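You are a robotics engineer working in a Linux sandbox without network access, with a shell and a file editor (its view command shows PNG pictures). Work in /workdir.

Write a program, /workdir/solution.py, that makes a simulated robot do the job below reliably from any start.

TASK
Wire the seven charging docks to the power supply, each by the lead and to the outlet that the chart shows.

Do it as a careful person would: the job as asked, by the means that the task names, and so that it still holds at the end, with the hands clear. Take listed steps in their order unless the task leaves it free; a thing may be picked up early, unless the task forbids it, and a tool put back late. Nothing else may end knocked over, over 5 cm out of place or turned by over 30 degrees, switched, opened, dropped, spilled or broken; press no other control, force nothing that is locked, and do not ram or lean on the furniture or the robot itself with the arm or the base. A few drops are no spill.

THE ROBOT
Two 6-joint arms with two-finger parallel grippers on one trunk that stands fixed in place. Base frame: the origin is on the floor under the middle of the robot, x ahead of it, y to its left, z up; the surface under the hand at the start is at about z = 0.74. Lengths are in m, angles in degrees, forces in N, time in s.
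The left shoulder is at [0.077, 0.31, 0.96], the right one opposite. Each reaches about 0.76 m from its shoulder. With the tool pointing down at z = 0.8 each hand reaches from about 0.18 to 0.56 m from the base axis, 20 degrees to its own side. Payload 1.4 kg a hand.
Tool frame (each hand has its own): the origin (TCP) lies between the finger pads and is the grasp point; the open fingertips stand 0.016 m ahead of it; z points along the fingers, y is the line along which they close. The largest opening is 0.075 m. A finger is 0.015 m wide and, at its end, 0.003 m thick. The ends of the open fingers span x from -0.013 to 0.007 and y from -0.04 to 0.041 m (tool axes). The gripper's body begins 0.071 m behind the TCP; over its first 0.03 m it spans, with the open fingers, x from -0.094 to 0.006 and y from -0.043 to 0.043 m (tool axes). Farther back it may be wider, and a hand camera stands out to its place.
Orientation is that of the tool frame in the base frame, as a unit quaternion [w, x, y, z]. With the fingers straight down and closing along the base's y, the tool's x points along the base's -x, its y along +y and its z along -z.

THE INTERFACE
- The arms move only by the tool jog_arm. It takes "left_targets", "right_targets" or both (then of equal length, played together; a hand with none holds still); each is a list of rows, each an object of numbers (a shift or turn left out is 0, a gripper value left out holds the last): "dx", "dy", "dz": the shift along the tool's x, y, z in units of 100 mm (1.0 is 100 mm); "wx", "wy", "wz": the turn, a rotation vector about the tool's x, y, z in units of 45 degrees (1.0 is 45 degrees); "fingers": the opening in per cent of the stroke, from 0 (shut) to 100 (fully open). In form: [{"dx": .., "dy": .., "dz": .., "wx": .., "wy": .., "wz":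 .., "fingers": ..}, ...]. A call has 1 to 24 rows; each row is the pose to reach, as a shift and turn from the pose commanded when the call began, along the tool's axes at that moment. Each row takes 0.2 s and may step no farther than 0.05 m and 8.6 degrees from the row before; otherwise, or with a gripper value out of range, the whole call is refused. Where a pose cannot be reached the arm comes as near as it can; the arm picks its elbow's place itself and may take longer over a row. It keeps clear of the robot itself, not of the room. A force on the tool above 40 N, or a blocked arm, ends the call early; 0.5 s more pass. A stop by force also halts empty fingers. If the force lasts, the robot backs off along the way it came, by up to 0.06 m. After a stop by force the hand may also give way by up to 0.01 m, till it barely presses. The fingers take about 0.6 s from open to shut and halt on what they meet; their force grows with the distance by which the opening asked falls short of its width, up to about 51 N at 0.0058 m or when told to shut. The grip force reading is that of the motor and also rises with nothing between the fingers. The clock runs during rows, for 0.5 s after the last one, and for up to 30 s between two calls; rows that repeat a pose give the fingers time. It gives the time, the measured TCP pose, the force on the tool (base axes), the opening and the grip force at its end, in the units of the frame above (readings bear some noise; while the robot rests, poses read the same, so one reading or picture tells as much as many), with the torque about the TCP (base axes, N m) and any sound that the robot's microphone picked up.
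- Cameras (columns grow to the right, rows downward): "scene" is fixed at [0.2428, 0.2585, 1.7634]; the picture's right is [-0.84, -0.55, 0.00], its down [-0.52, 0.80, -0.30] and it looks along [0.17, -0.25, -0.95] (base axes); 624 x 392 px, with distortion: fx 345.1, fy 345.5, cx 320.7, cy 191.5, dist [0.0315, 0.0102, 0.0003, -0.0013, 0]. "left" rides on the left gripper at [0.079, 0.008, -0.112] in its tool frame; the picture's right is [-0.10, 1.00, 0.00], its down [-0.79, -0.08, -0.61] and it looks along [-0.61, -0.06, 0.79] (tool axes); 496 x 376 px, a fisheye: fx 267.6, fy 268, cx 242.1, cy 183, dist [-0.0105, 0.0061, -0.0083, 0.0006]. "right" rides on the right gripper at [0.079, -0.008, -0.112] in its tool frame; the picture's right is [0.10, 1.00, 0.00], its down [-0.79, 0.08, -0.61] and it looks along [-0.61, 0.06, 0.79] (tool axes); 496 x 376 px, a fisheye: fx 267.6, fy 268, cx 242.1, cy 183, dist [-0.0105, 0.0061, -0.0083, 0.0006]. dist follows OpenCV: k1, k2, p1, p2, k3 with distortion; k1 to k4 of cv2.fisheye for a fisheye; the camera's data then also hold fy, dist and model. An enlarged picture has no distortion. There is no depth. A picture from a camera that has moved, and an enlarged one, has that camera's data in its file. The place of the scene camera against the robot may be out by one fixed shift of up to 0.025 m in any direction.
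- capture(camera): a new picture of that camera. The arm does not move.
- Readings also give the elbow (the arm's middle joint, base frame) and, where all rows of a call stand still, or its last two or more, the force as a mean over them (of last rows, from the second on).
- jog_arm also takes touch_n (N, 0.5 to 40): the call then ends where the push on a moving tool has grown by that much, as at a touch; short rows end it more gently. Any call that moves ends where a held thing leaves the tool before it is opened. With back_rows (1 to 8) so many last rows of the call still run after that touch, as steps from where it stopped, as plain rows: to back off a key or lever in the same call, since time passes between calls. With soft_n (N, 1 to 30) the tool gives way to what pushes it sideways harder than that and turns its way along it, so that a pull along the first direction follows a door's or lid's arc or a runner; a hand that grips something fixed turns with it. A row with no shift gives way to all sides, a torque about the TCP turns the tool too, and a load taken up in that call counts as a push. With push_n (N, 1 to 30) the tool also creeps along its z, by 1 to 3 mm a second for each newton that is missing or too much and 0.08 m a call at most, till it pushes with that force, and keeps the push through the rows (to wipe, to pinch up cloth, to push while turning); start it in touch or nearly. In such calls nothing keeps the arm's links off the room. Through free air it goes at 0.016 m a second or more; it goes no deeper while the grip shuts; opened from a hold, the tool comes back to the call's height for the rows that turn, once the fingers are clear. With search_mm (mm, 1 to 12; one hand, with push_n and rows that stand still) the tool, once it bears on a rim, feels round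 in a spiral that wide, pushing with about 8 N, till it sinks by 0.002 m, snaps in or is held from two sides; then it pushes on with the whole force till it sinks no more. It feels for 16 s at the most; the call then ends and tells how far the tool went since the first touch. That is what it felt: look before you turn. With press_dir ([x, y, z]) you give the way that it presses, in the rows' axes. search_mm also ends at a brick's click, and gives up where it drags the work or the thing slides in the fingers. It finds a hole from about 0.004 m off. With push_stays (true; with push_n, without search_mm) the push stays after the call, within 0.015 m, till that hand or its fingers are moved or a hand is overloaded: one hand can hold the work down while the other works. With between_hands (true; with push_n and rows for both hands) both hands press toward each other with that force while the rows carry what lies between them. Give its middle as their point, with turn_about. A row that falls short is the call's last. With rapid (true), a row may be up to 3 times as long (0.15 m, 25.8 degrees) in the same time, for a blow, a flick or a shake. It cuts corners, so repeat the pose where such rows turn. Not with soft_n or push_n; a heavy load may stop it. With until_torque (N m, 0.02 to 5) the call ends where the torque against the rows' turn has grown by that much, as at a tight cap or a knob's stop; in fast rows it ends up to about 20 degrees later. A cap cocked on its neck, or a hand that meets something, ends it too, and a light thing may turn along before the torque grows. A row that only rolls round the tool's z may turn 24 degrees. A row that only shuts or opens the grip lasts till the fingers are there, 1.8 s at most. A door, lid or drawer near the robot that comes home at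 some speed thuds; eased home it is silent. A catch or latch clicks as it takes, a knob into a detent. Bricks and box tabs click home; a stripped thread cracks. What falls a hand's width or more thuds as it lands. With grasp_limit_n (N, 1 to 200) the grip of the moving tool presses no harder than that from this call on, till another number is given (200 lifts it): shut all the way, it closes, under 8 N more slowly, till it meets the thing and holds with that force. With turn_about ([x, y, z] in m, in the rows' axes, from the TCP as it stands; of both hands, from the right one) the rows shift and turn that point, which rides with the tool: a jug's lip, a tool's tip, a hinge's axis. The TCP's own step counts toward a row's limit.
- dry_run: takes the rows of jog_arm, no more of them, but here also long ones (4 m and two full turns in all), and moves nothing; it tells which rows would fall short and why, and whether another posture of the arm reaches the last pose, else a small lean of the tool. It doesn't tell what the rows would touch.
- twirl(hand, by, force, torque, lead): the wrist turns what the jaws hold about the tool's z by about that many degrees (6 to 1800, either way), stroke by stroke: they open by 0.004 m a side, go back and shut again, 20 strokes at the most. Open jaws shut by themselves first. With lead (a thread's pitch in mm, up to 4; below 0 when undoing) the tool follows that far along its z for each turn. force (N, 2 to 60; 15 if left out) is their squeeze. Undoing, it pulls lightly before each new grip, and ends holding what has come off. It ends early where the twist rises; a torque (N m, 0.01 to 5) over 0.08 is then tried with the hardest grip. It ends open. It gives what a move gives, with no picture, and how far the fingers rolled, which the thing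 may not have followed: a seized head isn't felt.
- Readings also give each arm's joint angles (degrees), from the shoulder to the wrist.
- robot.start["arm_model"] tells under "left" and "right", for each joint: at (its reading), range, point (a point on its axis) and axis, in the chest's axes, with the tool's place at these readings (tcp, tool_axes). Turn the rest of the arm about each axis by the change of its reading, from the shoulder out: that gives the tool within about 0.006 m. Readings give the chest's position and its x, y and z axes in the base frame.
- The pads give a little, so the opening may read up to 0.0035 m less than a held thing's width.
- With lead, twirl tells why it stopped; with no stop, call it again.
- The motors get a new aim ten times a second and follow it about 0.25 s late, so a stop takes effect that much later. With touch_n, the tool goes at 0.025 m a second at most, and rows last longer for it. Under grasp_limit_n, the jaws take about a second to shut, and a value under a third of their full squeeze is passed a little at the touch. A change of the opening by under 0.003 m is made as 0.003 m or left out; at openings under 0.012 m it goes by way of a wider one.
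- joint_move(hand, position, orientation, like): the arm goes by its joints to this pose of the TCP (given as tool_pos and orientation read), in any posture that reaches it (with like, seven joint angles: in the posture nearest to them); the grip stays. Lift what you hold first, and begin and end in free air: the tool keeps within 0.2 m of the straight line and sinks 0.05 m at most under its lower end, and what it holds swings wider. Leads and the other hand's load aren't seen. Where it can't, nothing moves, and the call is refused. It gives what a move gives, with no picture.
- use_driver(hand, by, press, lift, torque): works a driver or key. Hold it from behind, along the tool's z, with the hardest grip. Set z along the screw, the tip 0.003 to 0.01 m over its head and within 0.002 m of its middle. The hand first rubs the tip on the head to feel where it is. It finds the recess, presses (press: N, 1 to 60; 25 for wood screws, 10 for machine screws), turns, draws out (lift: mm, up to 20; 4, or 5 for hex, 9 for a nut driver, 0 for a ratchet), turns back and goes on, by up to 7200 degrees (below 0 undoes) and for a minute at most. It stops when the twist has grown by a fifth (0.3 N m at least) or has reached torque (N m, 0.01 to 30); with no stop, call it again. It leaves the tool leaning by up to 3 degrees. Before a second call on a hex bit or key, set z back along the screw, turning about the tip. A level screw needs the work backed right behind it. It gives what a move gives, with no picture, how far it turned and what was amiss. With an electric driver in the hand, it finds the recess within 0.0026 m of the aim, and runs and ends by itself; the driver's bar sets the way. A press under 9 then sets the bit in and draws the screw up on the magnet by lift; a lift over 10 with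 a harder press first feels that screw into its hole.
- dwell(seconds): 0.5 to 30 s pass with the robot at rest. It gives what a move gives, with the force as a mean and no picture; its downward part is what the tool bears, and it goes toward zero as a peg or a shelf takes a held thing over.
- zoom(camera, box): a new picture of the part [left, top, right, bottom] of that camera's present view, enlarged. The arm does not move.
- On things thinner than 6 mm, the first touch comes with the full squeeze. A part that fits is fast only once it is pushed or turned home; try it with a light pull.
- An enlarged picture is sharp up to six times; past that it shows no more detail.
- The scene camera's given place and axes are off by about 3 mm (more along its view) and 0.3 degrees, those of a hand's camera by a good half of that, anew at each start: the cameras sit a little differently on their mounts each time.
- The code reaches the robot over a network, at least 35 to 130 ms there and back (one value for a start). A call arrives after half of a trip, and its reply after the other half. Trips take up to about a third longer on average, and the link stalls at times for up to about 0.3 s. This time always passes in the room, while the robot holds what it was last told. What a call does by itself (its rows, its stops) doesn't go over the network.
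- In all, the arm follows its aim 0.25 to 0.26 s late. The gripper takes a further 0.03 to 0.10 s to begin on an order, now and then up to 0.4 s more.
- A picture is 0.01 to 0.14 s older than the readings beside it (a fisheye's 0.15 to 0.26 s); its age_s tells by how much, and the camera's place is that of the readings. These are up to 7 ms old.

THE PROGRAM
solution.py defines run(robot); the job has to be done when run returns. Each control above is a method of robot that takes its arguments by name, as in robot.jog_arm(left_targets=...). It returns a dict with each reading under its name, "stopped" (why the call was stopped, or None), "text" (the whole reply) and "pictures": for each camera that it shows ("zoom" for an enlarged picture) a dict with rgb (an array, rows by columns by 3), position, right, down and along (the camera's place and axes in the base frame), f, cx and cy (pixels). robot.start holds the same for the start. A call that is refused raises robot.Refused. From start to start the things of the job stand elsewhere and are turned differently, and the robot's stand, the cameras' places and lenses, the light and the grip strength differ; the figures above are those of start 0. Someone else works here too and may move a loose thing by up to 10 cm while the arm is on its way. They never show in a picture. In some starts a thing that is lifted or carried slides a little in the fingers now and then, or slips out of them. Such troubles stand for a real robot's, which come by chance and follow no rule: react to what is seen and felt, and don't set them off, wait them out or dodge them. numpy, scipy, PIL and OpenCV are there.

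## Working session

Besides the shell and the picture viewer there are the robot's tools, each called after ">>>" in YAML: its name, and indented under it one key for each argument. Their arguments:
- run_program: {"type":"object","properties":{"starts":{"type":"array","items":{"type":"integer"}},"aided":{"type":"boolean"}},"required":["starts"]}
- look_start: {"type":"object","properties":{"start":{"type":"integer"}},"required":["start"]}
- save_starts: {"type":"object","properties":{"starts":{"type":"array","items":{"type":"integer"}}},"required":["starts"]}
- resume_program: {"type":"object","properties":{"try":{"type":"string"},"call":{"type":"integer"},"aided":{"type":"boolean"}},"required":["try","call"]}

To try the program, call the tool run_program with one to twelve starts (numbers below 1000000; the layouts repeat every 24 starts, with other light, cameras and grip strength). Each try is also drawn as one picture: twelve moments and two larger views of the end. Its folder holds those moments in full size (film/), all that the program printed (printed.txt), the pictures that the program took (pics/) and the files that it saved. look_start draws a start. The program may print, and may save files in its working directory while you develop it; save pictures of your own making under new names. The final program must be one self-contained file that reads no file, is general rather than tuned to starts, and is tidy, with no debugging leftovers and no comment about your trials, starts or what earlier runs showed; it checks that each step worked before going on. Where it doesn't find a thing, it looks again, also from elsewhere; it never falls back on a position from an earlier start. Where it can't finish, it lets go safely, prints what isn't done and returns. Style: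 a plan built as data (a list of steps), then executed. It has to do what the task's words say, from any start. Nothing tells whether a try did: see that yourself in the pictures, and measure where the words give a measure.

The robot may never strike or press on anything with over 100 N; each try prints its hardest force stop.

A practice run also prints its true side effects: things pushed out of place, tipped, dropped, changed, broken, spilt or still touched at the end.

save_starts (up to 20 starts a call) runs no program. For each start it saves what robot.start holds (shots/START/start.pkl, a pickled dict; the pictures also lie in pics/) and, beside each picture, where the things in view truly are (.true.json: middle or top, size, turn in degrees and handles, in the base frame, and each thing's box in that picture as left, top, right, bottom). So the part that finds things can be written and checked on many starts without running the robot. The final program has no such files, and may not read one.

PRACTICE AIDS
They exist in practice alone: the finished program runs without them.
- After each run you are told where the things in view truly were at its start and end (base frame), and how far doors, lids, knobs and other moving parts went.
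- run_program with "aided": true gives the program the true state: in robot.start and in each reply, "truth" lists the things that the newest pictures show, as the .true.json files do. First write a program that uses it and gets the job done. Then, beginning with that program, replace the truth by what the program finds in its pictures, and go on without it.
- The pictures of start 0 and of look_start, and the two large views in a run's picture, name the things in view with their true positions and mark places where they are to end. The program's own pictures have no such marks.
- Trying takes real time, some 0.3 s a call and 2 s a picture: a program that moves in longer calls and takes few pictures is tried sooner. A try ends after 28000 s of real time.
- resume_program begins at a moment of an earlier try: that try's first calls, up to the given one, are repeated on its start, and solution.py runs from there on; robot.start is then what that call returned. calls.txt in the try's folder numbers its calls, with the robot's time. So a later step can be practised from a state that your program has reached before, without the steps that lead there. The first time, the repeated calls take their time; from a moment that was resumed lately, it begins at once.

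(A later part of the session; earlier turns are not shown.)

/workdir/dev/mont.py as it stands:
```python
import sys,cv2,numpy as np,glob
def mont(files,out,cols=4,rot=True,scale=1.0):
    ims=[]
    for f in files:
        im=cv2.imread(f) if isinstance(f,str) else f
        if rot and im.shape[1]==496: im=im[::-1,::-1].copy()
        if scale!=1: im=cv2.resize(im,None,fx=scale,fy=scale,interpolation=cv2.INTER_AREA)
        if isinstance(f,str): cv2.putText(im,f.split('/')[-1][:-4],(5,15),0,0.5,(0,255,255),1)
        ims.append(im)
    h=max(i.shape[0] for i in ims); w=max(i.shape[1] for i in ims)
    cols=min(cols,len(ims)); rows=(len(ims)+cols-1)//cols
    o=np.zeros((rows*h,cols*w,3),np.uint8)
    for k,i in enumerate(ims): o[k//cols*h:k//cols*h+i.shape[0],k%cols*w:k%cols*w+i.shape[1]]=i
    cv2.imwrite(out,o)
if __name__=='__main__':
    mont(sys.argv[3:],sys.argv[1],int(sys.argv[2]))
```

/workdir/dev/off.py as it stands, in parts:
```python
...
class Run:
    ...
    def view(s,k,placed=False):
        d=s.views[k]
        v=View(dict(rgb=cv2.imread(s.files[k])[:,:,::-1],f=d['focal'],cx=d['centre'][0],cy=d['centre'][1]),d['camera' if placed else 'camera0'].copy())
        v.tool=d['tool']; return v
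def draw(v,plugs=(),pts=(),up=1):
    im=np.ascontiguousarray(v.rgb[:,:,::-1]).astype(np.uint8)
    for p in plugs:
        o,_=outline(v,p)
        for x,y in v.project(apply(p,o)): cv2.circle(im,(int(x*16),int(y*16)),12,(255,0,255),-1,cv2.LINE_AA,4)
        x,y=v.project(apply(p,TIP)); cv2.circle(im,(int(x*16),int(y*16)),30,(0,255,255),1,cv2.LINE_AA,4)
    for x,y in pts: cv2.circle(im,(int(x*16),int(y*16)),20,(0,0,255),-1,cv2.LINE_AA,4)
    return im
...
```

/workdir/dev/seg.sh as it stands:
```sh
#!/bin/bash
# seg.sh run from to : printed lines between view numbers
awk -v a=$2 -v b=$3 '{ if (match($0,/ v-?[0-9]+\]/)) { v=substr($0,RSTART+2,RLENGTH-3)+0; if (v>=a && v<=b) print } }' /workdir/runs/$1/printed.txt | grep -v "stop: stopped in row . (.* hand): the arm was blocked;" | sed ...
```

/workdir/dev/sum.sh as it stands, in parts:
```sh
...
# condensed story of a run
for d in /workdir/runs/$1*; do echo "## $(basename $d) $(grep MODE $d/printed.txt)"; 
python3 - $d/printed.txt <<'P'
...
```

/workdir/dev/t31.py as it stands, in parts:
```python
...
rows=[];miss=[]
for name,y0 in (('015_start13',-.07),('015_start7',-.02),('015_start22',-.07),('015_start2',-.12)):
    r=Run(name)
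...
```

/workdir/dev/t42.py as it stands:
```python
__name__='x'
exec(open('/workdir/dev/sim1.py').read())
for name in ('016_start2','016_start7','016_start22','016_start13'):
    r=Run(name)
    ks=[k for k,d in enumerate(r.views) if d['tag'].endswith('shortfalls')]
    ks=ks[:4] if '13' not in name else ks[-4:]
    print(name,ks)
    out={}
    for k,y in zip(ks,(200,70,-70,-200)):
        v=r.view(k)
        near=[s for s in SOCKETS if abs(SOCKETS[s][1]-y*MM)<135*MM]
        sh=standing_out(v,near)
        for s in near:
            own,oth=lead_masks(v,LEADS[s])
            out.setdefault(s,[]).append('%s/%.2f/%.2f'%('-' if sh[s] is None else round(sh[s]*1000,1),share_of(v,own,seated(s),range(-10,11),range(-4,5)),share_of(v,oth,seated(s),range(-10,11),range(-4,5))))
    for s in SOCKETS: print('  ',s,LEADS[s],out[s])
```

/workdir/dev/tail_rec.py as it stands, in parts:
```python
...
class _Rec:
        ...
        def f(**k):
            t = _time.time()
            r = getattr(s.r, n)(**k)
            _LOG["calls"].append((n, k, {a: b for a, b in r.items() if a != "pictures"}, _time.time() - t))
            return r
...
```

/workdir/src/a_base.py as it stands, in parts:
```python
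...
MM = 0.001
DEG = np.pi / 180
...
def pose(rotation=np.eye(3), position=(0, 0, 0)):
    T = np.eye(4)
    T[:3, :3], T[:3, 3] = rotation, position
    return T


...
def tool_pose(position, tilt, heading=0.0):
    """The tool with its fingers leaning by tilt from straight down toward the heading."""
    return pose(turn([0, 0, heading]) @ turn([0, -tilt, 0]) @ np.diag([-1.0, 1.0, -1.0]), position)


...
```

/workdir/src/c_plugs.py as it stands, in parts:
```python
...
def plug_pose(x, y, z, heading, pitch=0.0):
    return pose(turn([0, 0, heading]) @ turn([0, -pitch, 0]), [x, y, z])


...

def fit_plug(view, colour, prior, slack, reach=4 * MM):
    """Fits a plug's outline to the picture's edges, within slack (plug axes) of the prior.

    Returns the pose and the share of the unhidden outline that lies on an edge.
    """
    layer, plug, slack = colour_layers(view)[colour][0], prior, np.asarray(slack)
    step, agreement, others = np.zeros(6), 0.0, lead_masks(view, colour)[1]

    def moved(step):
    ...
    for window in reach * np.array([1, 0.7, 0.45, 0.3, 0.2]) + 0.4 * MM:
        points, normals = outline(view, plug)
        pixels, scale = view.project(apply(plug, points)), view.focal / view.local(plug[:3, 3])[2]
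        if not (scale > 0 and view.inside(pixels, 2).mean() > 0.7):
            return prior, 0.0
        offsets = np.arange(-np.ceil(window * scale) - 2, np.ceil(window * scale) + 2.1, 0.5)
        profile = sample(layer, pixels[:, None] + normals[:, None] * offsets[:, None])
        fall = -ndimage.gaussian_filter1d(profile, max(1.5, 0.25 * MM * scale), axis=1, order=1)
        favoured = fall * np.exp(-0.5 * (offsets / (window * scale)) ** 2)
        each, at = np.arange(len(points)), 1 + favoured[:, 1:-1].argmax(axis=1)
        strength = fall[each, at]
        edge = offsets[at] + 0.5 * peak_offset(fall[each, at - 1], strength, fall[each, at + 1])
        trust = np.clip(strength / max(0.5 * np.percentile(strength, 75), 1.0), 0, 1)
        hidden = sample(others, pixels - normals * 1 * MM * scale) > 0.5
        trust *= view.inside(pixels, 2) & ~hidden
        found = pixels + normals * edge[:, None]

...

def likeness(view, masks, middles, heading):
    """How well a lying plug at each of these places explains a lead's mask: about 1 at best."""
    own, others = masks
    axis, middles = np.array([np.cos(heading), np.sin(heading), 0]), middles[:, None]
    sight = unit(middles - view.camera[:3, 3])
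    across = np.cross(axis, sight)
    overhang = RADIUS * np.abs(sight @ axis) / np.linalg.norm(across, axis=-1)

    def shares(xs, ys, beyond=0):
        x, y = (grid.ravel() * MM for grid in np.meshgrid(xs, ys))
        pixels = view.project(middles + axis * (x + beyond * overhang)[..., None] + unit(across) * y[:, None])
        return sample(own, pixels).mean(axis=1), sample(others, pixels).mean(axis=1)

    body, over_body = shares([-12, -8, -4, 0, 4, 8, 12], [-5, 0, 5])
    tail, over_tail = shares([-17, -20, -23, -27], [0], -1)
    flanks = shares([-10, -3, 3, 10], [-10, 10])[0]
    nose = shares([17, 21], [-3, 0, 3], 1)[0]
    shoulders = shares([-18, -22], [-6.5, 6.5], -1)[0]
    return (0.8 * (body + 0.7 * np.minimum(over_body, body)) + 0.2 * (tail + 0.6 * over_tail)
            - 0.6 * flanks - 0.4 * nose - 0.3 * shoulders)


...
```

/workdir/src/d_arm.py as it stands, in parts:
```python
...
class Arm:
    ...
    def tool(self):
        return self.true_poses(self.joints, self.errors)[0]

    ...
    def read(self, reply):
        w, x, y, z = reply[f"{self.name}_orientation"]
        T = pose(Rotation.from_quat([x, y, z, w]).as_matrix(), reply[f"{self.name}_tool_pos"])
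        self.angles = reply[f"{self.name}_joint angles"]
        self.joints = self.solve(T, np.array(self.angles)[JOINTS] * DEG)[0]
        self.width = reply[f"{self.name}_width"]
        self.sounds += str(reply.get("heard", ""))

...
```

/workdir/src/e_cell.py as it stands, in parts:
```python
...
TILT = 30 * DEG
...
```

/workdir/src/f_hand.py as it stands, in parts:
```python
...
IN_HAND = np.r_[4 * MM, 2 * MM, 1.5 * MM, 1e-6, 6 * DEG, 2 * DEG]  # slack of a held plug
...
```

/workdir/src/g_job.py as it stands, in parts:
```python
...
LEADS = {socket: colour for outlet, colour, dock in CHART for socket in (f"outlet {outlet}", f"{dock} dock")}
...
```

View /workdir/v/a.png

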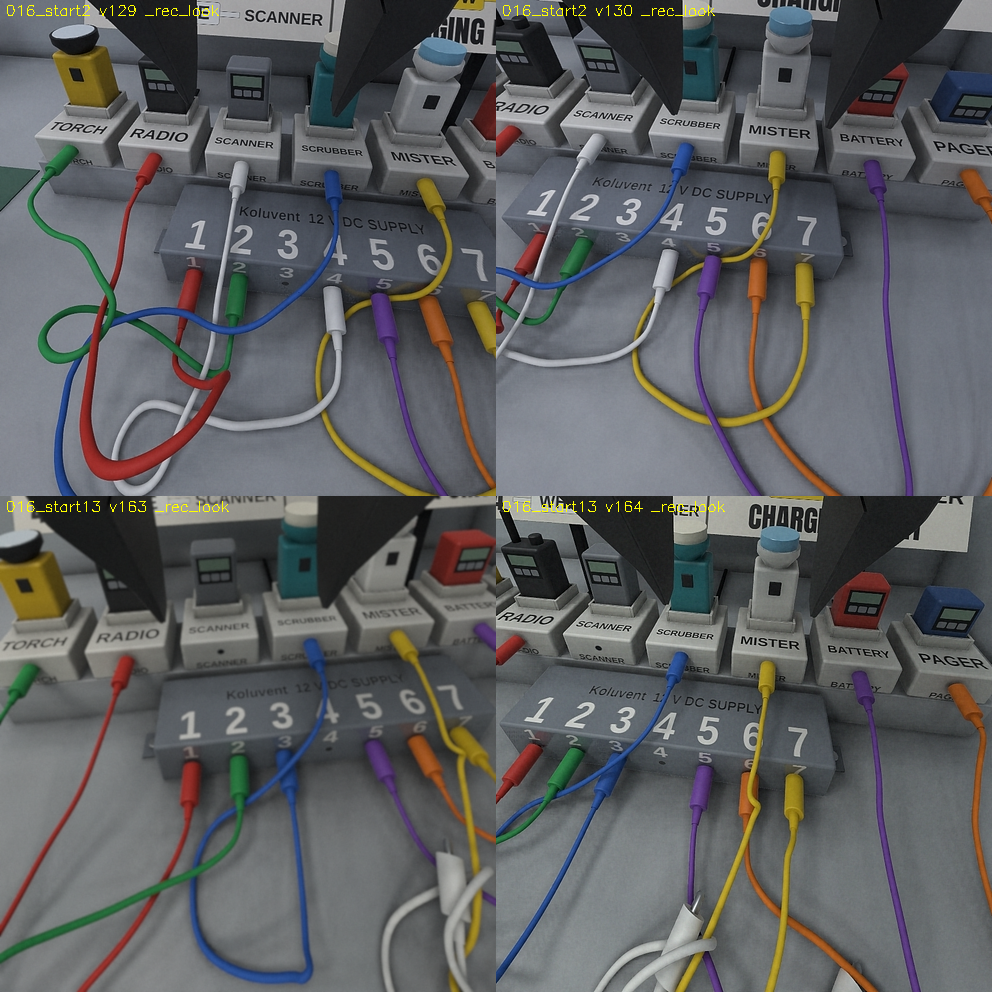

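```bash
cd /workdir; sed -i "s/d\['tag'\].endswith('shortfalls')/'shortfalls' in d['tag']/" dev/t42.py; python3 dev/t42.py; cat > dev/t43.py <<'P'
__name__='x'
exec(open('/workdir/dev/sim1.py').read())
import re
src=open('/workdir/src/c_plugs.py').read()
src=src[src.index('def fit_plug'):src.index('def likeness')].replace('def fit_plug','def fit2').replace("        favoured =","        fall = np.abs(fall)\n        favoured =")
exec(src)
ims=[]
for name in ('016_start2','016_start7','016_start22','016_start13','015_start7','015_start13','015_start2','015_start22'):
    r=Run(name); col=None
    for l in open(r.dir+'/printed.txt'):
        m=re.search(r"===== connect \('(.*?)'",l)
        if m: col=LEADS[m.group(1)]
        m=re.match(r"\[c\d+ v(\d+)\] held \((\S+) (\S+) (\S+) h(\S+) p(\S+)\) (\S+)",l)
        if m and col=='white':
            k=int(m.group(1)); x,y,z,h,p,a=map(float,m.groups()[1:]); v=r.view(k)
            prior=v.tool@np.linalg.inv(tool_pose([0,0,0],TILT))@plug_pose(x*MM,y*MM,z*MM,h*DEG,p*DEG)
            res=[f(v,'white',prior@pose(position=[d*MM,0,0]),IN_HAND) for f in (fit_plug,fit2) for d in (-2,2)]
            print(name,k,a,[('%.1f %.1f %.2f'%(*(np.linalg.inv(prior)@q)[[0,2],3]*1000,b)) for q,b in res])
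            if a<0.45: ims.append(draw(v,[res[0][0]])); ims.append(draw(v,[res[2][0]]))
mont(ims[:12],'/workdir/v/a.png',4)
P
python3 dev/t43.py
```

```text
016_start2 [128, 129, 130, 131]
   outlet 1 red ['0.8/1.00/0.00', '0.5/1.00/0.00']
   outlet 2 green ['-0.3/0.40/0.45', '-0.8/1.00/0.00']
   outlet 3 blue ['-/0.35/0.00', '-/0.05/0.00']
   outlet 4 white ['0.2/1.00/0.00', '0.5/1.00/0.00']
   outlet 5 purple ['1.4/1.00/0.00', '1.9/1.00/0.00']
   outlet 6 orange ['-0.1/1.00/0.00', '0.1/1.00/0.00']
   outlet 7 yellow ['-0.1/1.00/0.00', '-0.0/1.00/0.00']
   torch dock green ['-0.1/1.00/0.00']
   radio dock red ['-0.2/1.00/0.00', '-0.3/1.00/0.00']
   scanner dock white ['0.2/0.98/0.00', '-0.6/0.99/0.00']
   scrubber dock blue ['0.2/1.00/0.00', '0.0/1.00/0.00']
   mister dock yellow ['-0.4/1.00/0.00', '-0.0/1.00/0.00']
   battery dock purple ['0.1/1.00/0.00', '-0.1/1.00/0.00']
   pager dock orange ['-0.1/1.00/0.00']
016_start7 [134, 135, 136, 137]
   outlet 1 red ['0.1/1.00/0.00', '0.2/1.00/0.00']
   outlet 2 green ['-0.2/0.59/0.34', '-0.0/1.00/0.00']
   outlet 3 blue ['-0.1/1.00/0.00', '-0.0/1.00/0.00']
   outlet 4 white ['-0.1/1.00/0.00', '0.0/0.97/0.00']
   outlet 5 purple ['-0.0/1.00/0.00', '-0.1/1.00/0.00']
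   outlet 6 orange ['-0.4/0.75/0.25', '0.0/1.00/0.00']
   outlet 7 yellow ['0.0/1.00/0.00', '-0.1/1.00/0.00']
   torch dock green ['0.0/1.00/0.00']
   radio dock red ['-0.2/1.00/0.00', '-0.3/1.00/0.00']
   scanner dock white ['0.3/0.99/0.00', '0.1/1.00/0.00']
   scrubber dock blue ['0.1/1.00/0.00', '0.5/1.00/0.00']
   mister dock yellow ['0.2/1.00/0.00', '0.1/1.00/0.00']
   battery dock purple ['0.0/1.00/0.00', '0.0/1.00/0.00']
   pager dock orange ['-0.0/1.00/0.00']
016_start22 [114, 115, 116, 117]
   outlet 1 red ['0.0/1.00/0.00', '0.1/1.00/0.00']
   outlet 2 green ['-0.1/0.50/0.37', '-0.0/1.00/0.00']
   outlet 3 blue ['-0.1/1.00/0.00', '-0.1/1.00/0.00']
   outlet 4 white ['-0.0/1.00/0.00', '-0.0/0.45/0.38']
   outlet 5 purple ['-0.1/1.00/0.00', '-0.0/1.00/0.00']
   outlet 6 orange ['-0.1/0.79/0.21', '0.1/1.00/0.00']
   outlet 7 yellow ['0.1/1.00/0.00', '-0.0/1.00/0.00']
   torch dock green ['0.0/1.00/0.00']
   radio dock red ['-0.1/1.00/0.00', '-0.2/1.00/0.00']
   scanner dock white ['0.2/0.99/0.00', '0.3/0.99/0.00']
   scrubber dock blue ['0.1/1.00/0.00', '0.2/1.00/0.00']
   mister dock yellow ['0.0/1.00/0.00', '0.1/1.00/0.00']
   battery dock purple ['-0.2/1.00/0.00', '-0.1/1.00/0.00']
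   pager dock orange ['-0.1/1.00/0.00']
016_start13 [162, 163, 164, 165]
   outlet 1 red ['0.9/1.00/0.00', '1.1/1.00/0.00']
   outlet 2 green ['-0.2/1.00/0.00', '0.1/1.00/0.00']
   outlet 3 blue ['-0.4/1.00/0.00', '-0.3/1.00/0.00']
   outlet 4 white ['-/0.00/0.00', '-/0.00/0.00']
   outlet 5 purple ['-0.1/1.00/0.00', '0.4/1.00/0.00']
   outlet 6 orange ['0.7/0.59/0.41', '0.5/1.00/0.00']
   outlet 7 yellow ['-2.5/1.00/0.00', '-2.8/0.79/0.00']
   torch dock green ['0.0/1.00/0.00']
   radio dock red ['-0.4/1.00/0.00', '-0.0/1.00/0.00']
   scanner dock white ['-/0.00/0.00', '-/0.00/0.00']
   scrubber dock blue ['-0.1/1.00/0.00', '-0.5/1.00/0.00']
   mister dock yellow ['-0.3/1.00/0.00', '-0.9/1.00/0.00']
   battery dock purple ['-0.2/1.00/0.00', '-1.2/1.00/0.00']
   pager dock orange ['1.1/1.00/0.00']
016_start2 53 0.39 ['-0.5 0.1 0.35', '1.3 -0.5 0.37', '0.1 -0.1 0.61', '0.8 -0.5 0.61']
016_start2 55 0.57 ['-0.2 0.2 0.57', '0.5 -0.2 0.59', '-0.1 0.1 0.70', '0.5 -0.3 0.72']
016_start2 59 0.44 ['-0.1 -0.0 0.43', '0.8 -0.6 0.44', '0.5 -0.4 0.54', '1.8 -1.1 0.52']
016_start2 61 0.57 ['-0.2 0.1 0.57', '0.6 -0.4 0.59', '-0.1 0.0 0.61', '0.7 -0.4 0.63']
016_start7 53 0.56 ['-0.4 0.1 0.52', '0.8 -0.5 0.59', '-0.3 0.1 0.54', '0.7 -0.5 0.61']
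016_start7 55 0.65 ['-0.2 0.1 0.63', '0.4 -0.2 0.65', '-0.1 0.0 0.67', '0.6 -0.4 0.69']
016_start7 59 0.28 ['1.2 -0.4 0.33', '2.1 -0.8 0.35', '0.3 -1.1 0.52', '1.6 -1.8 0.54']
016_start7 63 0.24 ['1.0 -0.5 0.31', '1.9 -0.9 0.31', '-0.0 -1.0 0.48', '0.9 -1.6 0.52']
016_start7 67 0.44 ['-0.1 -0.3 0.46', '1.6 -0.8 0.54', '-0.1 -0.5 0.52', '2.6 -1.1 0.65']
016_start7 71 0.33 ['0.6 0.1 0.33', '1.6 -0.2 0.35', '0.1 -0.6 0.65', '0.9 -1.1 0.65']
016_start7 75 0.5 ['0.0 -0.1 0.48', '0.8 -0.5 0.50', '0.5 -0.3 0.61', '1.4 -0.8 0.63']
016_start7 77 0.57 ['-0.0 0.0 0.57', '0.9 -0.6 0.63', '0.0 -0.0 0.63', '1.0 -0.6 0.67']
016_start22 47 0.46 ['-0.1 -0.2 0.48', '1.5 -0.6 0.46', '0.3 -0.4 0.80', '1.0 -0.8 0.80']
016_start22 49 0.67 ['-0.2 0.1 0.67', '0.4 -0.3 0.65', '0.0 -0.0 0.76', '0.6 -0.4 0.74']
016_start22 53 0.61 ['-0.4 0.2 0.59', '1.2 -0.4 0.69', '-0.2 0.1 0.61', '1.6 -0.5 0.70']
016_start22 55 0.69 ['-0.5 0.2 0.69', '1.4 -0.4 0.70', '0.2 -0.1 0.67', '2.2 -0.7 0.67']
016_start13 152 0.76 ['-0.4 0.2 0.73', '0.4 -0.2 0.76', '-0.4 0.2 0.73', '0.4 -0.2 0.76']
015_start7 61 0.54 ['-0.0 -0.0 0.56', '0.8 -0.5 0.54', '-0.0 -0.1 0.57', '0.8 -0.5 0.57']
015_start7 63 0.63 ['-0.2 0.1 0.63', '0.4 -0.2 0.63', '-0.1 0.1 0.69', '0.5 -0.3 0.69']
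015_start7 68 0.48 ['-0.1 0.1 0.48', '0.9 -0.5 0.50', '0.0 0.0 0.48', '1.0 -0.5 0.52']
015_start7 70 0.59 ['-0.1 0.0 0.59', '1.0 -0.6 0.63', '-0.0 -0.0 0.65', '1.1 -0.6 0.67']
015_start13 52 0.63 ['0.3 -0.2 0.65', '0.9 -0.5 0.67', '0.3 -0.1 0.65', '0.9 -0.5 0.67']
015_start13 54 0.65 ['-0.1 0.0 0.65', '0.6 -0.4 0.65', '0.1 -0.1 0.76', '0.8 -0.5 0.76']
015_start13 59 0.57 ['0.2 -0.1 0.57', '1.2 -0.7 0.63', '0.1 -0.1 0.74', '0.8 -0.5 0.78']
015_start13 61 0.65 ['-0.3 0.1 0.65', '0.5 -0.4 0.67', '-0.1 -0.0 0.70', '0.7 -0.5 0.72']
015_start13 62 0.67 ['-0.3 0.2 0.67', '0.4 -0.2 0.67', '-0.1 0.1 0.70', '0.7 -0.4 0.69']
015_start2 59 0.41 ['-1.0 0.1 0.47', '1.4 -0.8 0.45', '-0.7 -0.2 0.60', '1.0 -0.6 0.60']
015_start2 61 0.57 ['-0.0 0.1 0.57', '0.6 -0.3 0.59', '0.1 -0.0 0.69', '0.8 -0.4 0.72']
015_start2 66 0.52 ['0.2 -0.1 0.52', '0.9 -0.4 0.52', '0.3 -0.1 0.63', '1.0 -0.5 0.61']
015_start2 68 0.65 ['0.0 -0.0 0.65', '0.6 -0.4 0.65', '0.1 -0.1 0.65', '0.7 -0.4 0.65']
015_start22 64 0.46 ['-0.3 -0.1 0.46', '1.0 -0.6 0.46', '0.1 -0.1 0.63', '1.0 -0.6 0.63']
015_start22 66 0.67 ['-0.0 0.0 0.67', '0.6 -0.4 0.67', '0.1 -0.1 0.72', '0.7 -0.4 0.72']
015_start22 71 0.48 ['-1.3 0.6 0.46', '0.1 -0.1 0.50', '-0.9 0.4 0.50', '0.4 -0.3 0.56']
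015_start22 73 0.7 ['-0.6 0.3 0.69', '-0.0 -0.0 0.70', '-0.5 0.2 0.76', '0.2 -0.1 0.78']
```

View /workdir/v/a.png

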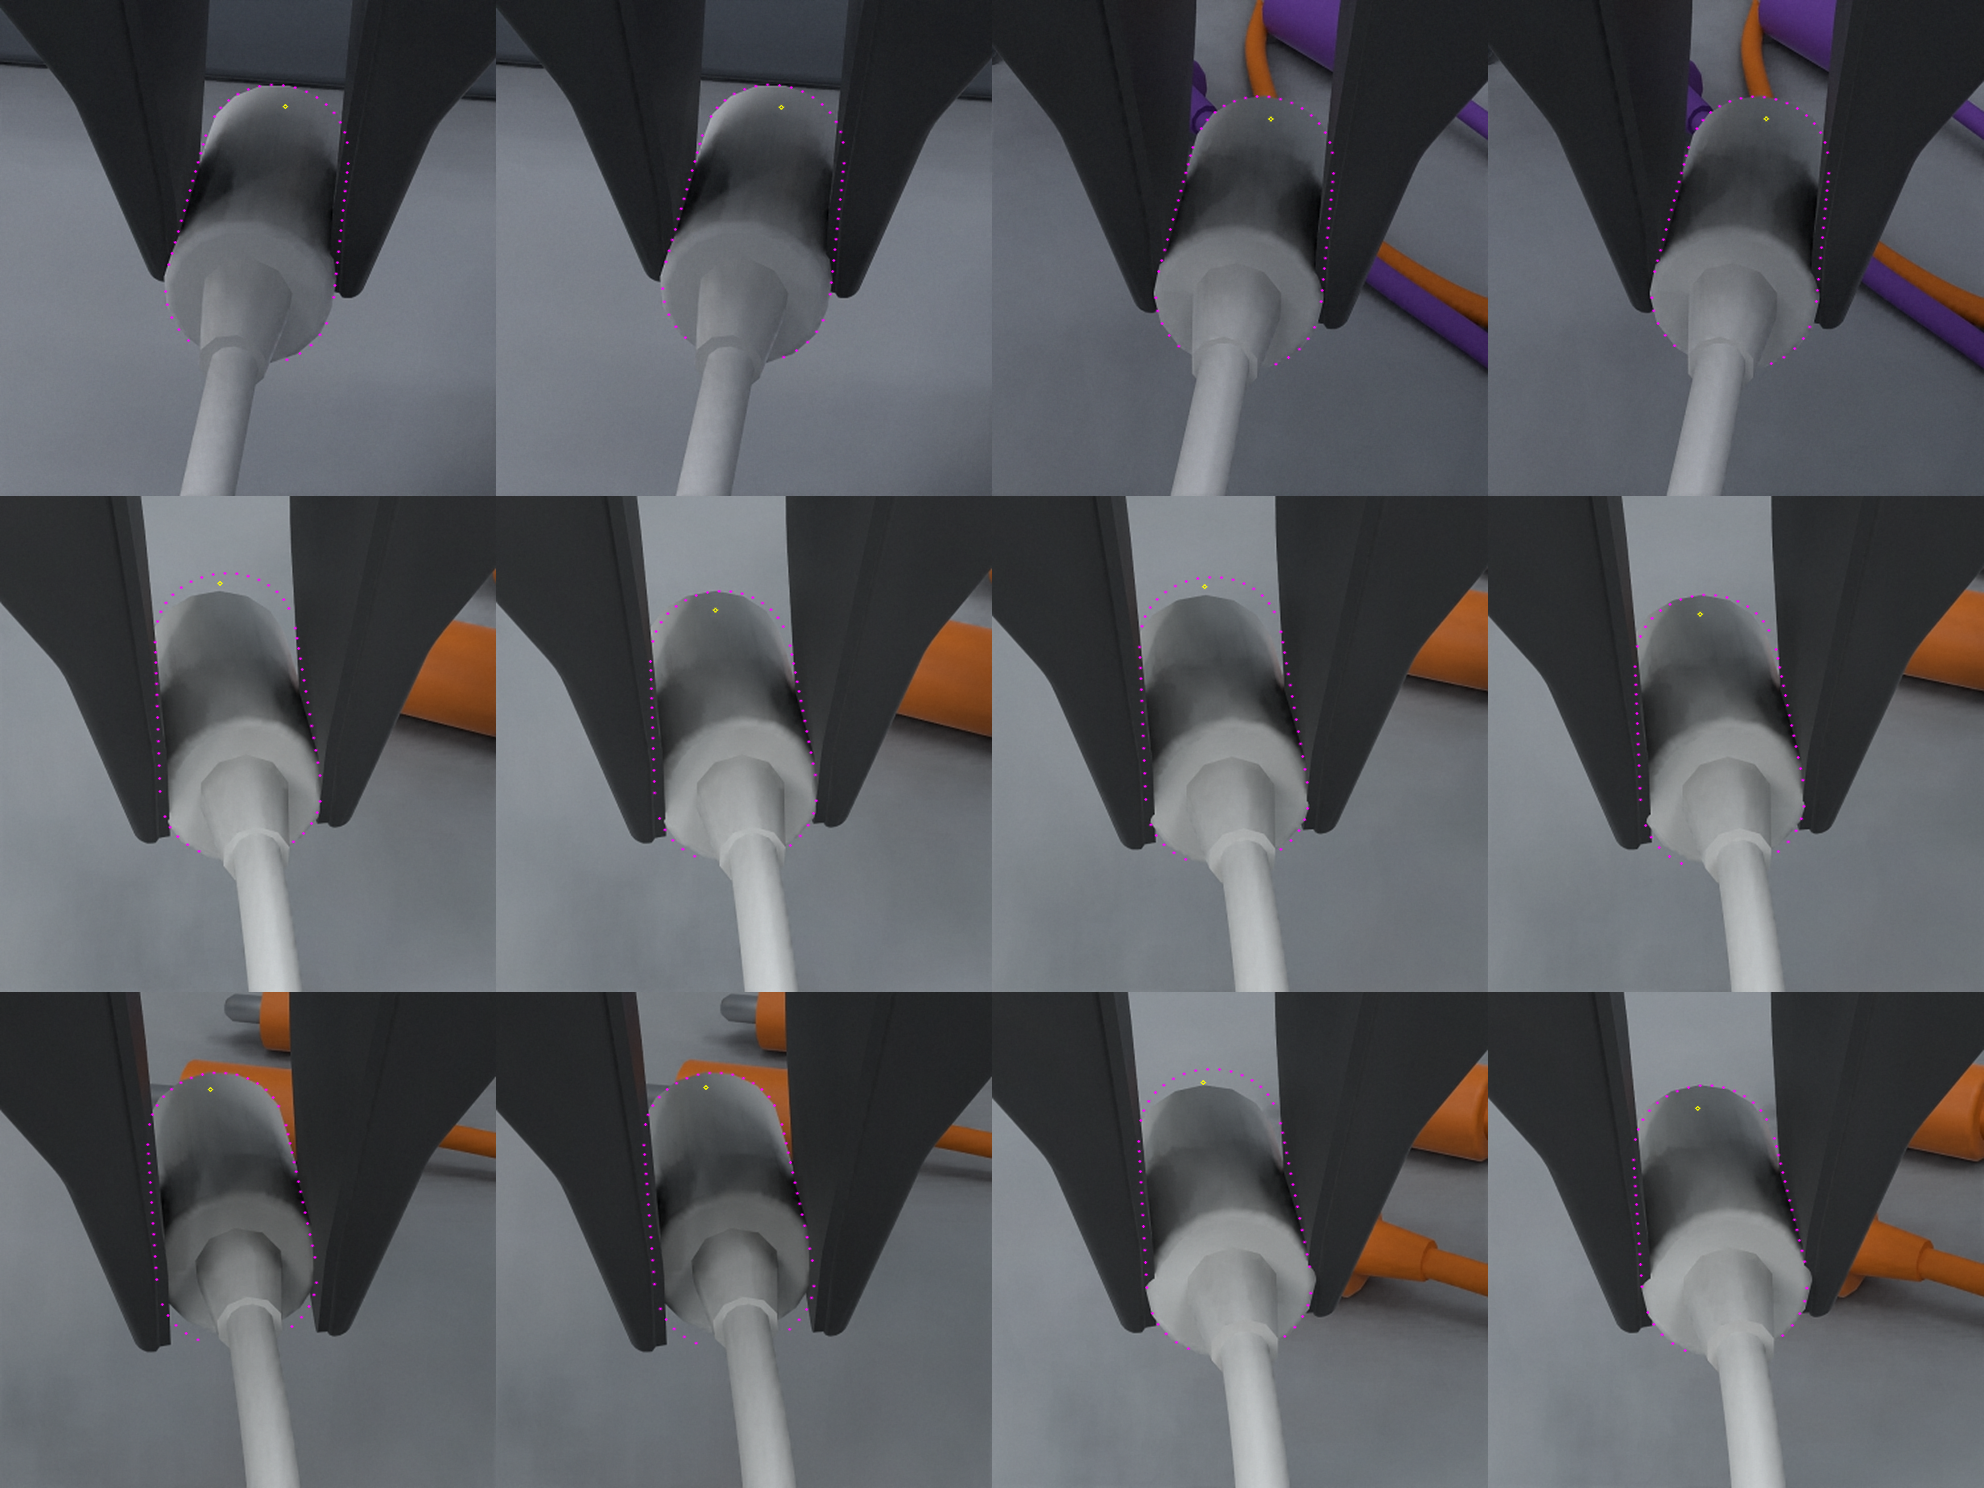

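```bash
cd /workdir; cat > dev/fin.py <<'P'
"""true seat of every plug at the end of aided runs"""
__name__='x'
exec(open('/workdir/dev/off.py').read())
for d in sorted(glob.glob('/workdir/runs/'+sys.argv[1]+'*')):
    r=Run(d.split('/')[-1]); last={}
    for c in r.calls[-22:]:
        T=c[2].get('truth',[]); T=T.get('things',[]) if isinstance(T,dict) else T
        for t in T:
            if t['name'].endswith(' plug'): last[(t['name'].split()[0],round(t['centre'][0]/0.075),round(t['centre'][1]/0.02))]=t
    print(d.split('/')[-1],len(last))
    for k,t in sorted(last.items()): print('   ',k[0],t['centre'],t.get('yaw'),t.get('tilt'))
P
python3 dev/fin.py 016_start2 | head -40;  python3 dev/fin.py 016_start13; dev/seg.sh 016_start2 118 121;  dev/seg.sh 016_start13 96 97
```

```text
016_start2 10
    blue [0.31, -0.043, 0.748] -60.0 90
    blue [0.555, -0.12, 0.818] 89.0 93
    green [0.481, -0.04, 0.764] 90.0 90
    green [0.556, 0.15, 0.819] 90.0 90
    red [0.48, 0.0, 0.764] 91.0 91
    red [0.556, 0.06, 0.819] 91.0 90
    white [0.48, -0.12, 0.763] 92.0 94
    white [0.556, -0.03, 0.819] 90.0 90
    yellow [0.481, -0.24, 0.764] 90.0 90
    yellow [0.556, -0.21, 0.819] 90.0 91
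016_start22 10
    blue [0.481, -0.03, 0.764] 90.0 90
    blue [0.556, -0.07, 0.819] 90.0 90
    green [0.481, 0.01, 0.764] 90.0 90
    green [0.556, 0.2, 0.819] 91.0 90
    red [0.481, 0.05, 0.764] 90.0 90
    red [0.556, 0.11, 0.819] 90.0 90
    white [0.481, -0.07, 0.764] 90.0 90
    white [0.556, 0.02, 0.819] 90.0 91
    yellow [0.481, -0.19, 0.764] 90.0 90
    yellow [0.556, -0.16, 0.819] 90.0 90
016_start13 12
    blue [0.48, -0.029, 0.764] 88.0 90
    blue [0.556, -0.07, 0.819] 90.0 90
    green [0.479, 0.011, 0.764] 87.0 89
    green [0.555, 0.2, 0.819] -88.0 90
    red [0.478, 0.051, 0.764] 88.0 90
    red [0.554, 0.111, 0.818] 87.0 92
    white [0.34, -0.268, 0.748] 171.0 90
    white [0.388, -0.21, 0.748] -128.0 90
    white [0.399, -0.116, 0.772] 60.0 105
    white [0.398, -0.104, 0.857] 132.0 83
    yellow [0.479, -0.187, 0.772] 82.0 75
    yellow [0.555, -0.159, 0.819] 88.0 90
[c655 v118] held (12.8 -0.6 -10.5 h-0.3 p2.8) 0.57 heel [-10.26 0.5 -5.88] expected [-9.33 0. -6.75] w 0.0134
[c655 v118] fit True draped False
[c655 v118] draw out [-120. -140.]
[c656 v118] haul (-68.2 -159.0 71.1 h-1.2 p-0.5) strain 0.2 0.0134
[c657 v118] haul (-78.9 -158.2 117.3 h-0.5 p0.1) strain 0.4 0.0134
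[c658 v118] haul (-79.2 -159.2 177.6 h-0.1 p-0.0) strain 0.2 0.0134
[c659 v118] haul (-80.0 -156.9 235.6 h0.1 p-0.6) strain 0.3 0.0134
[c660 v118] haul (-78.5 -158.1 292.3 h0.2 p-0.6) strain 0.3 0.0134
[c661 v118] haul (-77.3 -158.1 348.8 h0.0 p-0.0) strain 0.2 0.0134
[c662 v118] haul (-77.3 -158.5 404.4 h0.1 p14.9) strain 0.9 0.0134
[c663 v118] haul (-77.7 -158.5 457.8 h0.0 p30.1) strain 1.0 0.0134
[c664 v118] haul (-51.1 -139.8 453.6 h-0.1 p29.7) strain 0.6 0.0134
[c665 v118] haul (-52.6 -139.5 401.0 h0.1 p15.1) strain 0.3 0.0134
[c666 v118] haul (-57.3 -139.2 349.9 h-0.1 p0.4) strain 0.1 0.0134
[c667 v118] haul (-88.1 -140.8 300.8 h-0.3 p0.5) strain 0.2 0.0134
[c668 v118] haul (-117.5 -139.6 249.7 h-0.1 p0.3) strain 0.0 0.0134
[c669 v118] haul (-110.8 -123.1 205.6 h0.2 p-0.0) strain 0.2 0.0134
[c670 v118] haul (-104.9 -106.3 161.9 h0.0 p-0.2) strain 0.3 0.0134
[c671 v118] haul (-98.8 -89.2 119.0 h0.0 p-0.1) strain 0.4 0.0134
[c672 v118] haul (-77.4 -64.4 99.1 h-0.1 p-1.1) strain 0.2 0.0134
[c673 v118] haul (-55.6 -39.1 80.4 h0.2 p-2.4) strain 0.3 0.0134
[c674 v118] haul (-56.9 -39.4 40.7 h0.3 p-2.6) strain 0.1 0.0134
[c675 v118] haul (-57.3 -39.4 -0.5 h0.2 p-3.2) strain 0.6 0.0134
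[c678 v120] held (13.1 -0.5 -10.7 h0.0 p3.0) 0.59 heel [-10.59 0.48 -5.55] expected [-10.26 0.5 -5.88] w 0.0134
[c678 v120] socket True [ 0. -0.53 -0.19] tip [-13.29 1.39 1.19] bias [-0.04 0.02 0.01 -0.48 0.04 -0.08] elbow 117
[c679 v120] near [-4.09 -0.11 -0.26]
[c680 v120] poke [ 5.14 -1.1 -2.22]
[c681 v120] push (4, 4) [ 6.43 -0.96 -0.21] 0.0134 
[c682 v120] push (8, 11, 11) [10.42 -1.38 1.42] 0.0134 
[c683 v120] push (11, 15, 18, 20, 20) [11.36 -0.18 0.32] 0.0134 
[c685 v120] push (12, 18, 23, 26, 26) [14.49 -0.31 1.38] 0.0134 
[c687 v120] push (0, 0) [-3.8 0.74 -4.36] 0.0134 
[c689 v121] held (13.3 -0.5 -10.9 h-0.0 p3.1) 0.59 heel [-10.77 0.47 -5.42] expected [-10.59 0.48 -5.55] w 0.0134
[c689 v121] socket True [ 0. -0.27 -1.79] tip [-11.09 1.18 2.35] bias [ 0.02 0.08 -0.22 -0.16 0.31 -0.06] elbow 117
[c693 v121] near [-5.55 -0.37 -0.51]
[c694 v121] poke [ 4.24 -0.33 -0.77]
[c695 v121] push (4, 4) [ 5.85 -0.95 0.41] 0.0134 
[c696 v121] push (8, 11, 11) [10.87 -1.77 2.64] 0.0134 
[c697 v121] push (11, 15, 18, 20, 20) [13.2 -0.38 1.79] 0.0134 
[c699 v121] push (12, 18, 23, 26, 26) [13.62 -0.51 2.14] 0.0134 snap
[c703 v121] ===== connect ('battery dock',)
[c516 v97] held (11.9 0.6 -10.1 h-0.4 p1.6) 0.65 heel [-9.27 -0.63 -6.51] expected [-9.89 -0.71 -6.15] w 0.0135
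[c516 v97] socket True [ 0. -0.82 -0.09] tip [-11.61 1.03 1.15] bias [-0. -0.3 -0.07 -0.3 0.27 -0.05] elbow 114
[c517 v97] near [-3.35 -0.06 -0.04]
[c518 v97] poke [ 4.2 0.27 -1.02]
[c519 v97] push (4, 4) [ 5.97 0.37 -0.13] 0.0135 
[c520 v97] push (8, 11, 11) [9.4 0.51 0.9 ] 0.0135 
[c521 v97] push (11, 15, 18, 20, 20) [10.74 0.04 0.31] 0.0135 
[c523 v97] push (12, 18, 23, 26, 26) [17.05 -0.1 2.16] 0.0135 snap
[c527 v97] ===== connect ('mister dock',)
```

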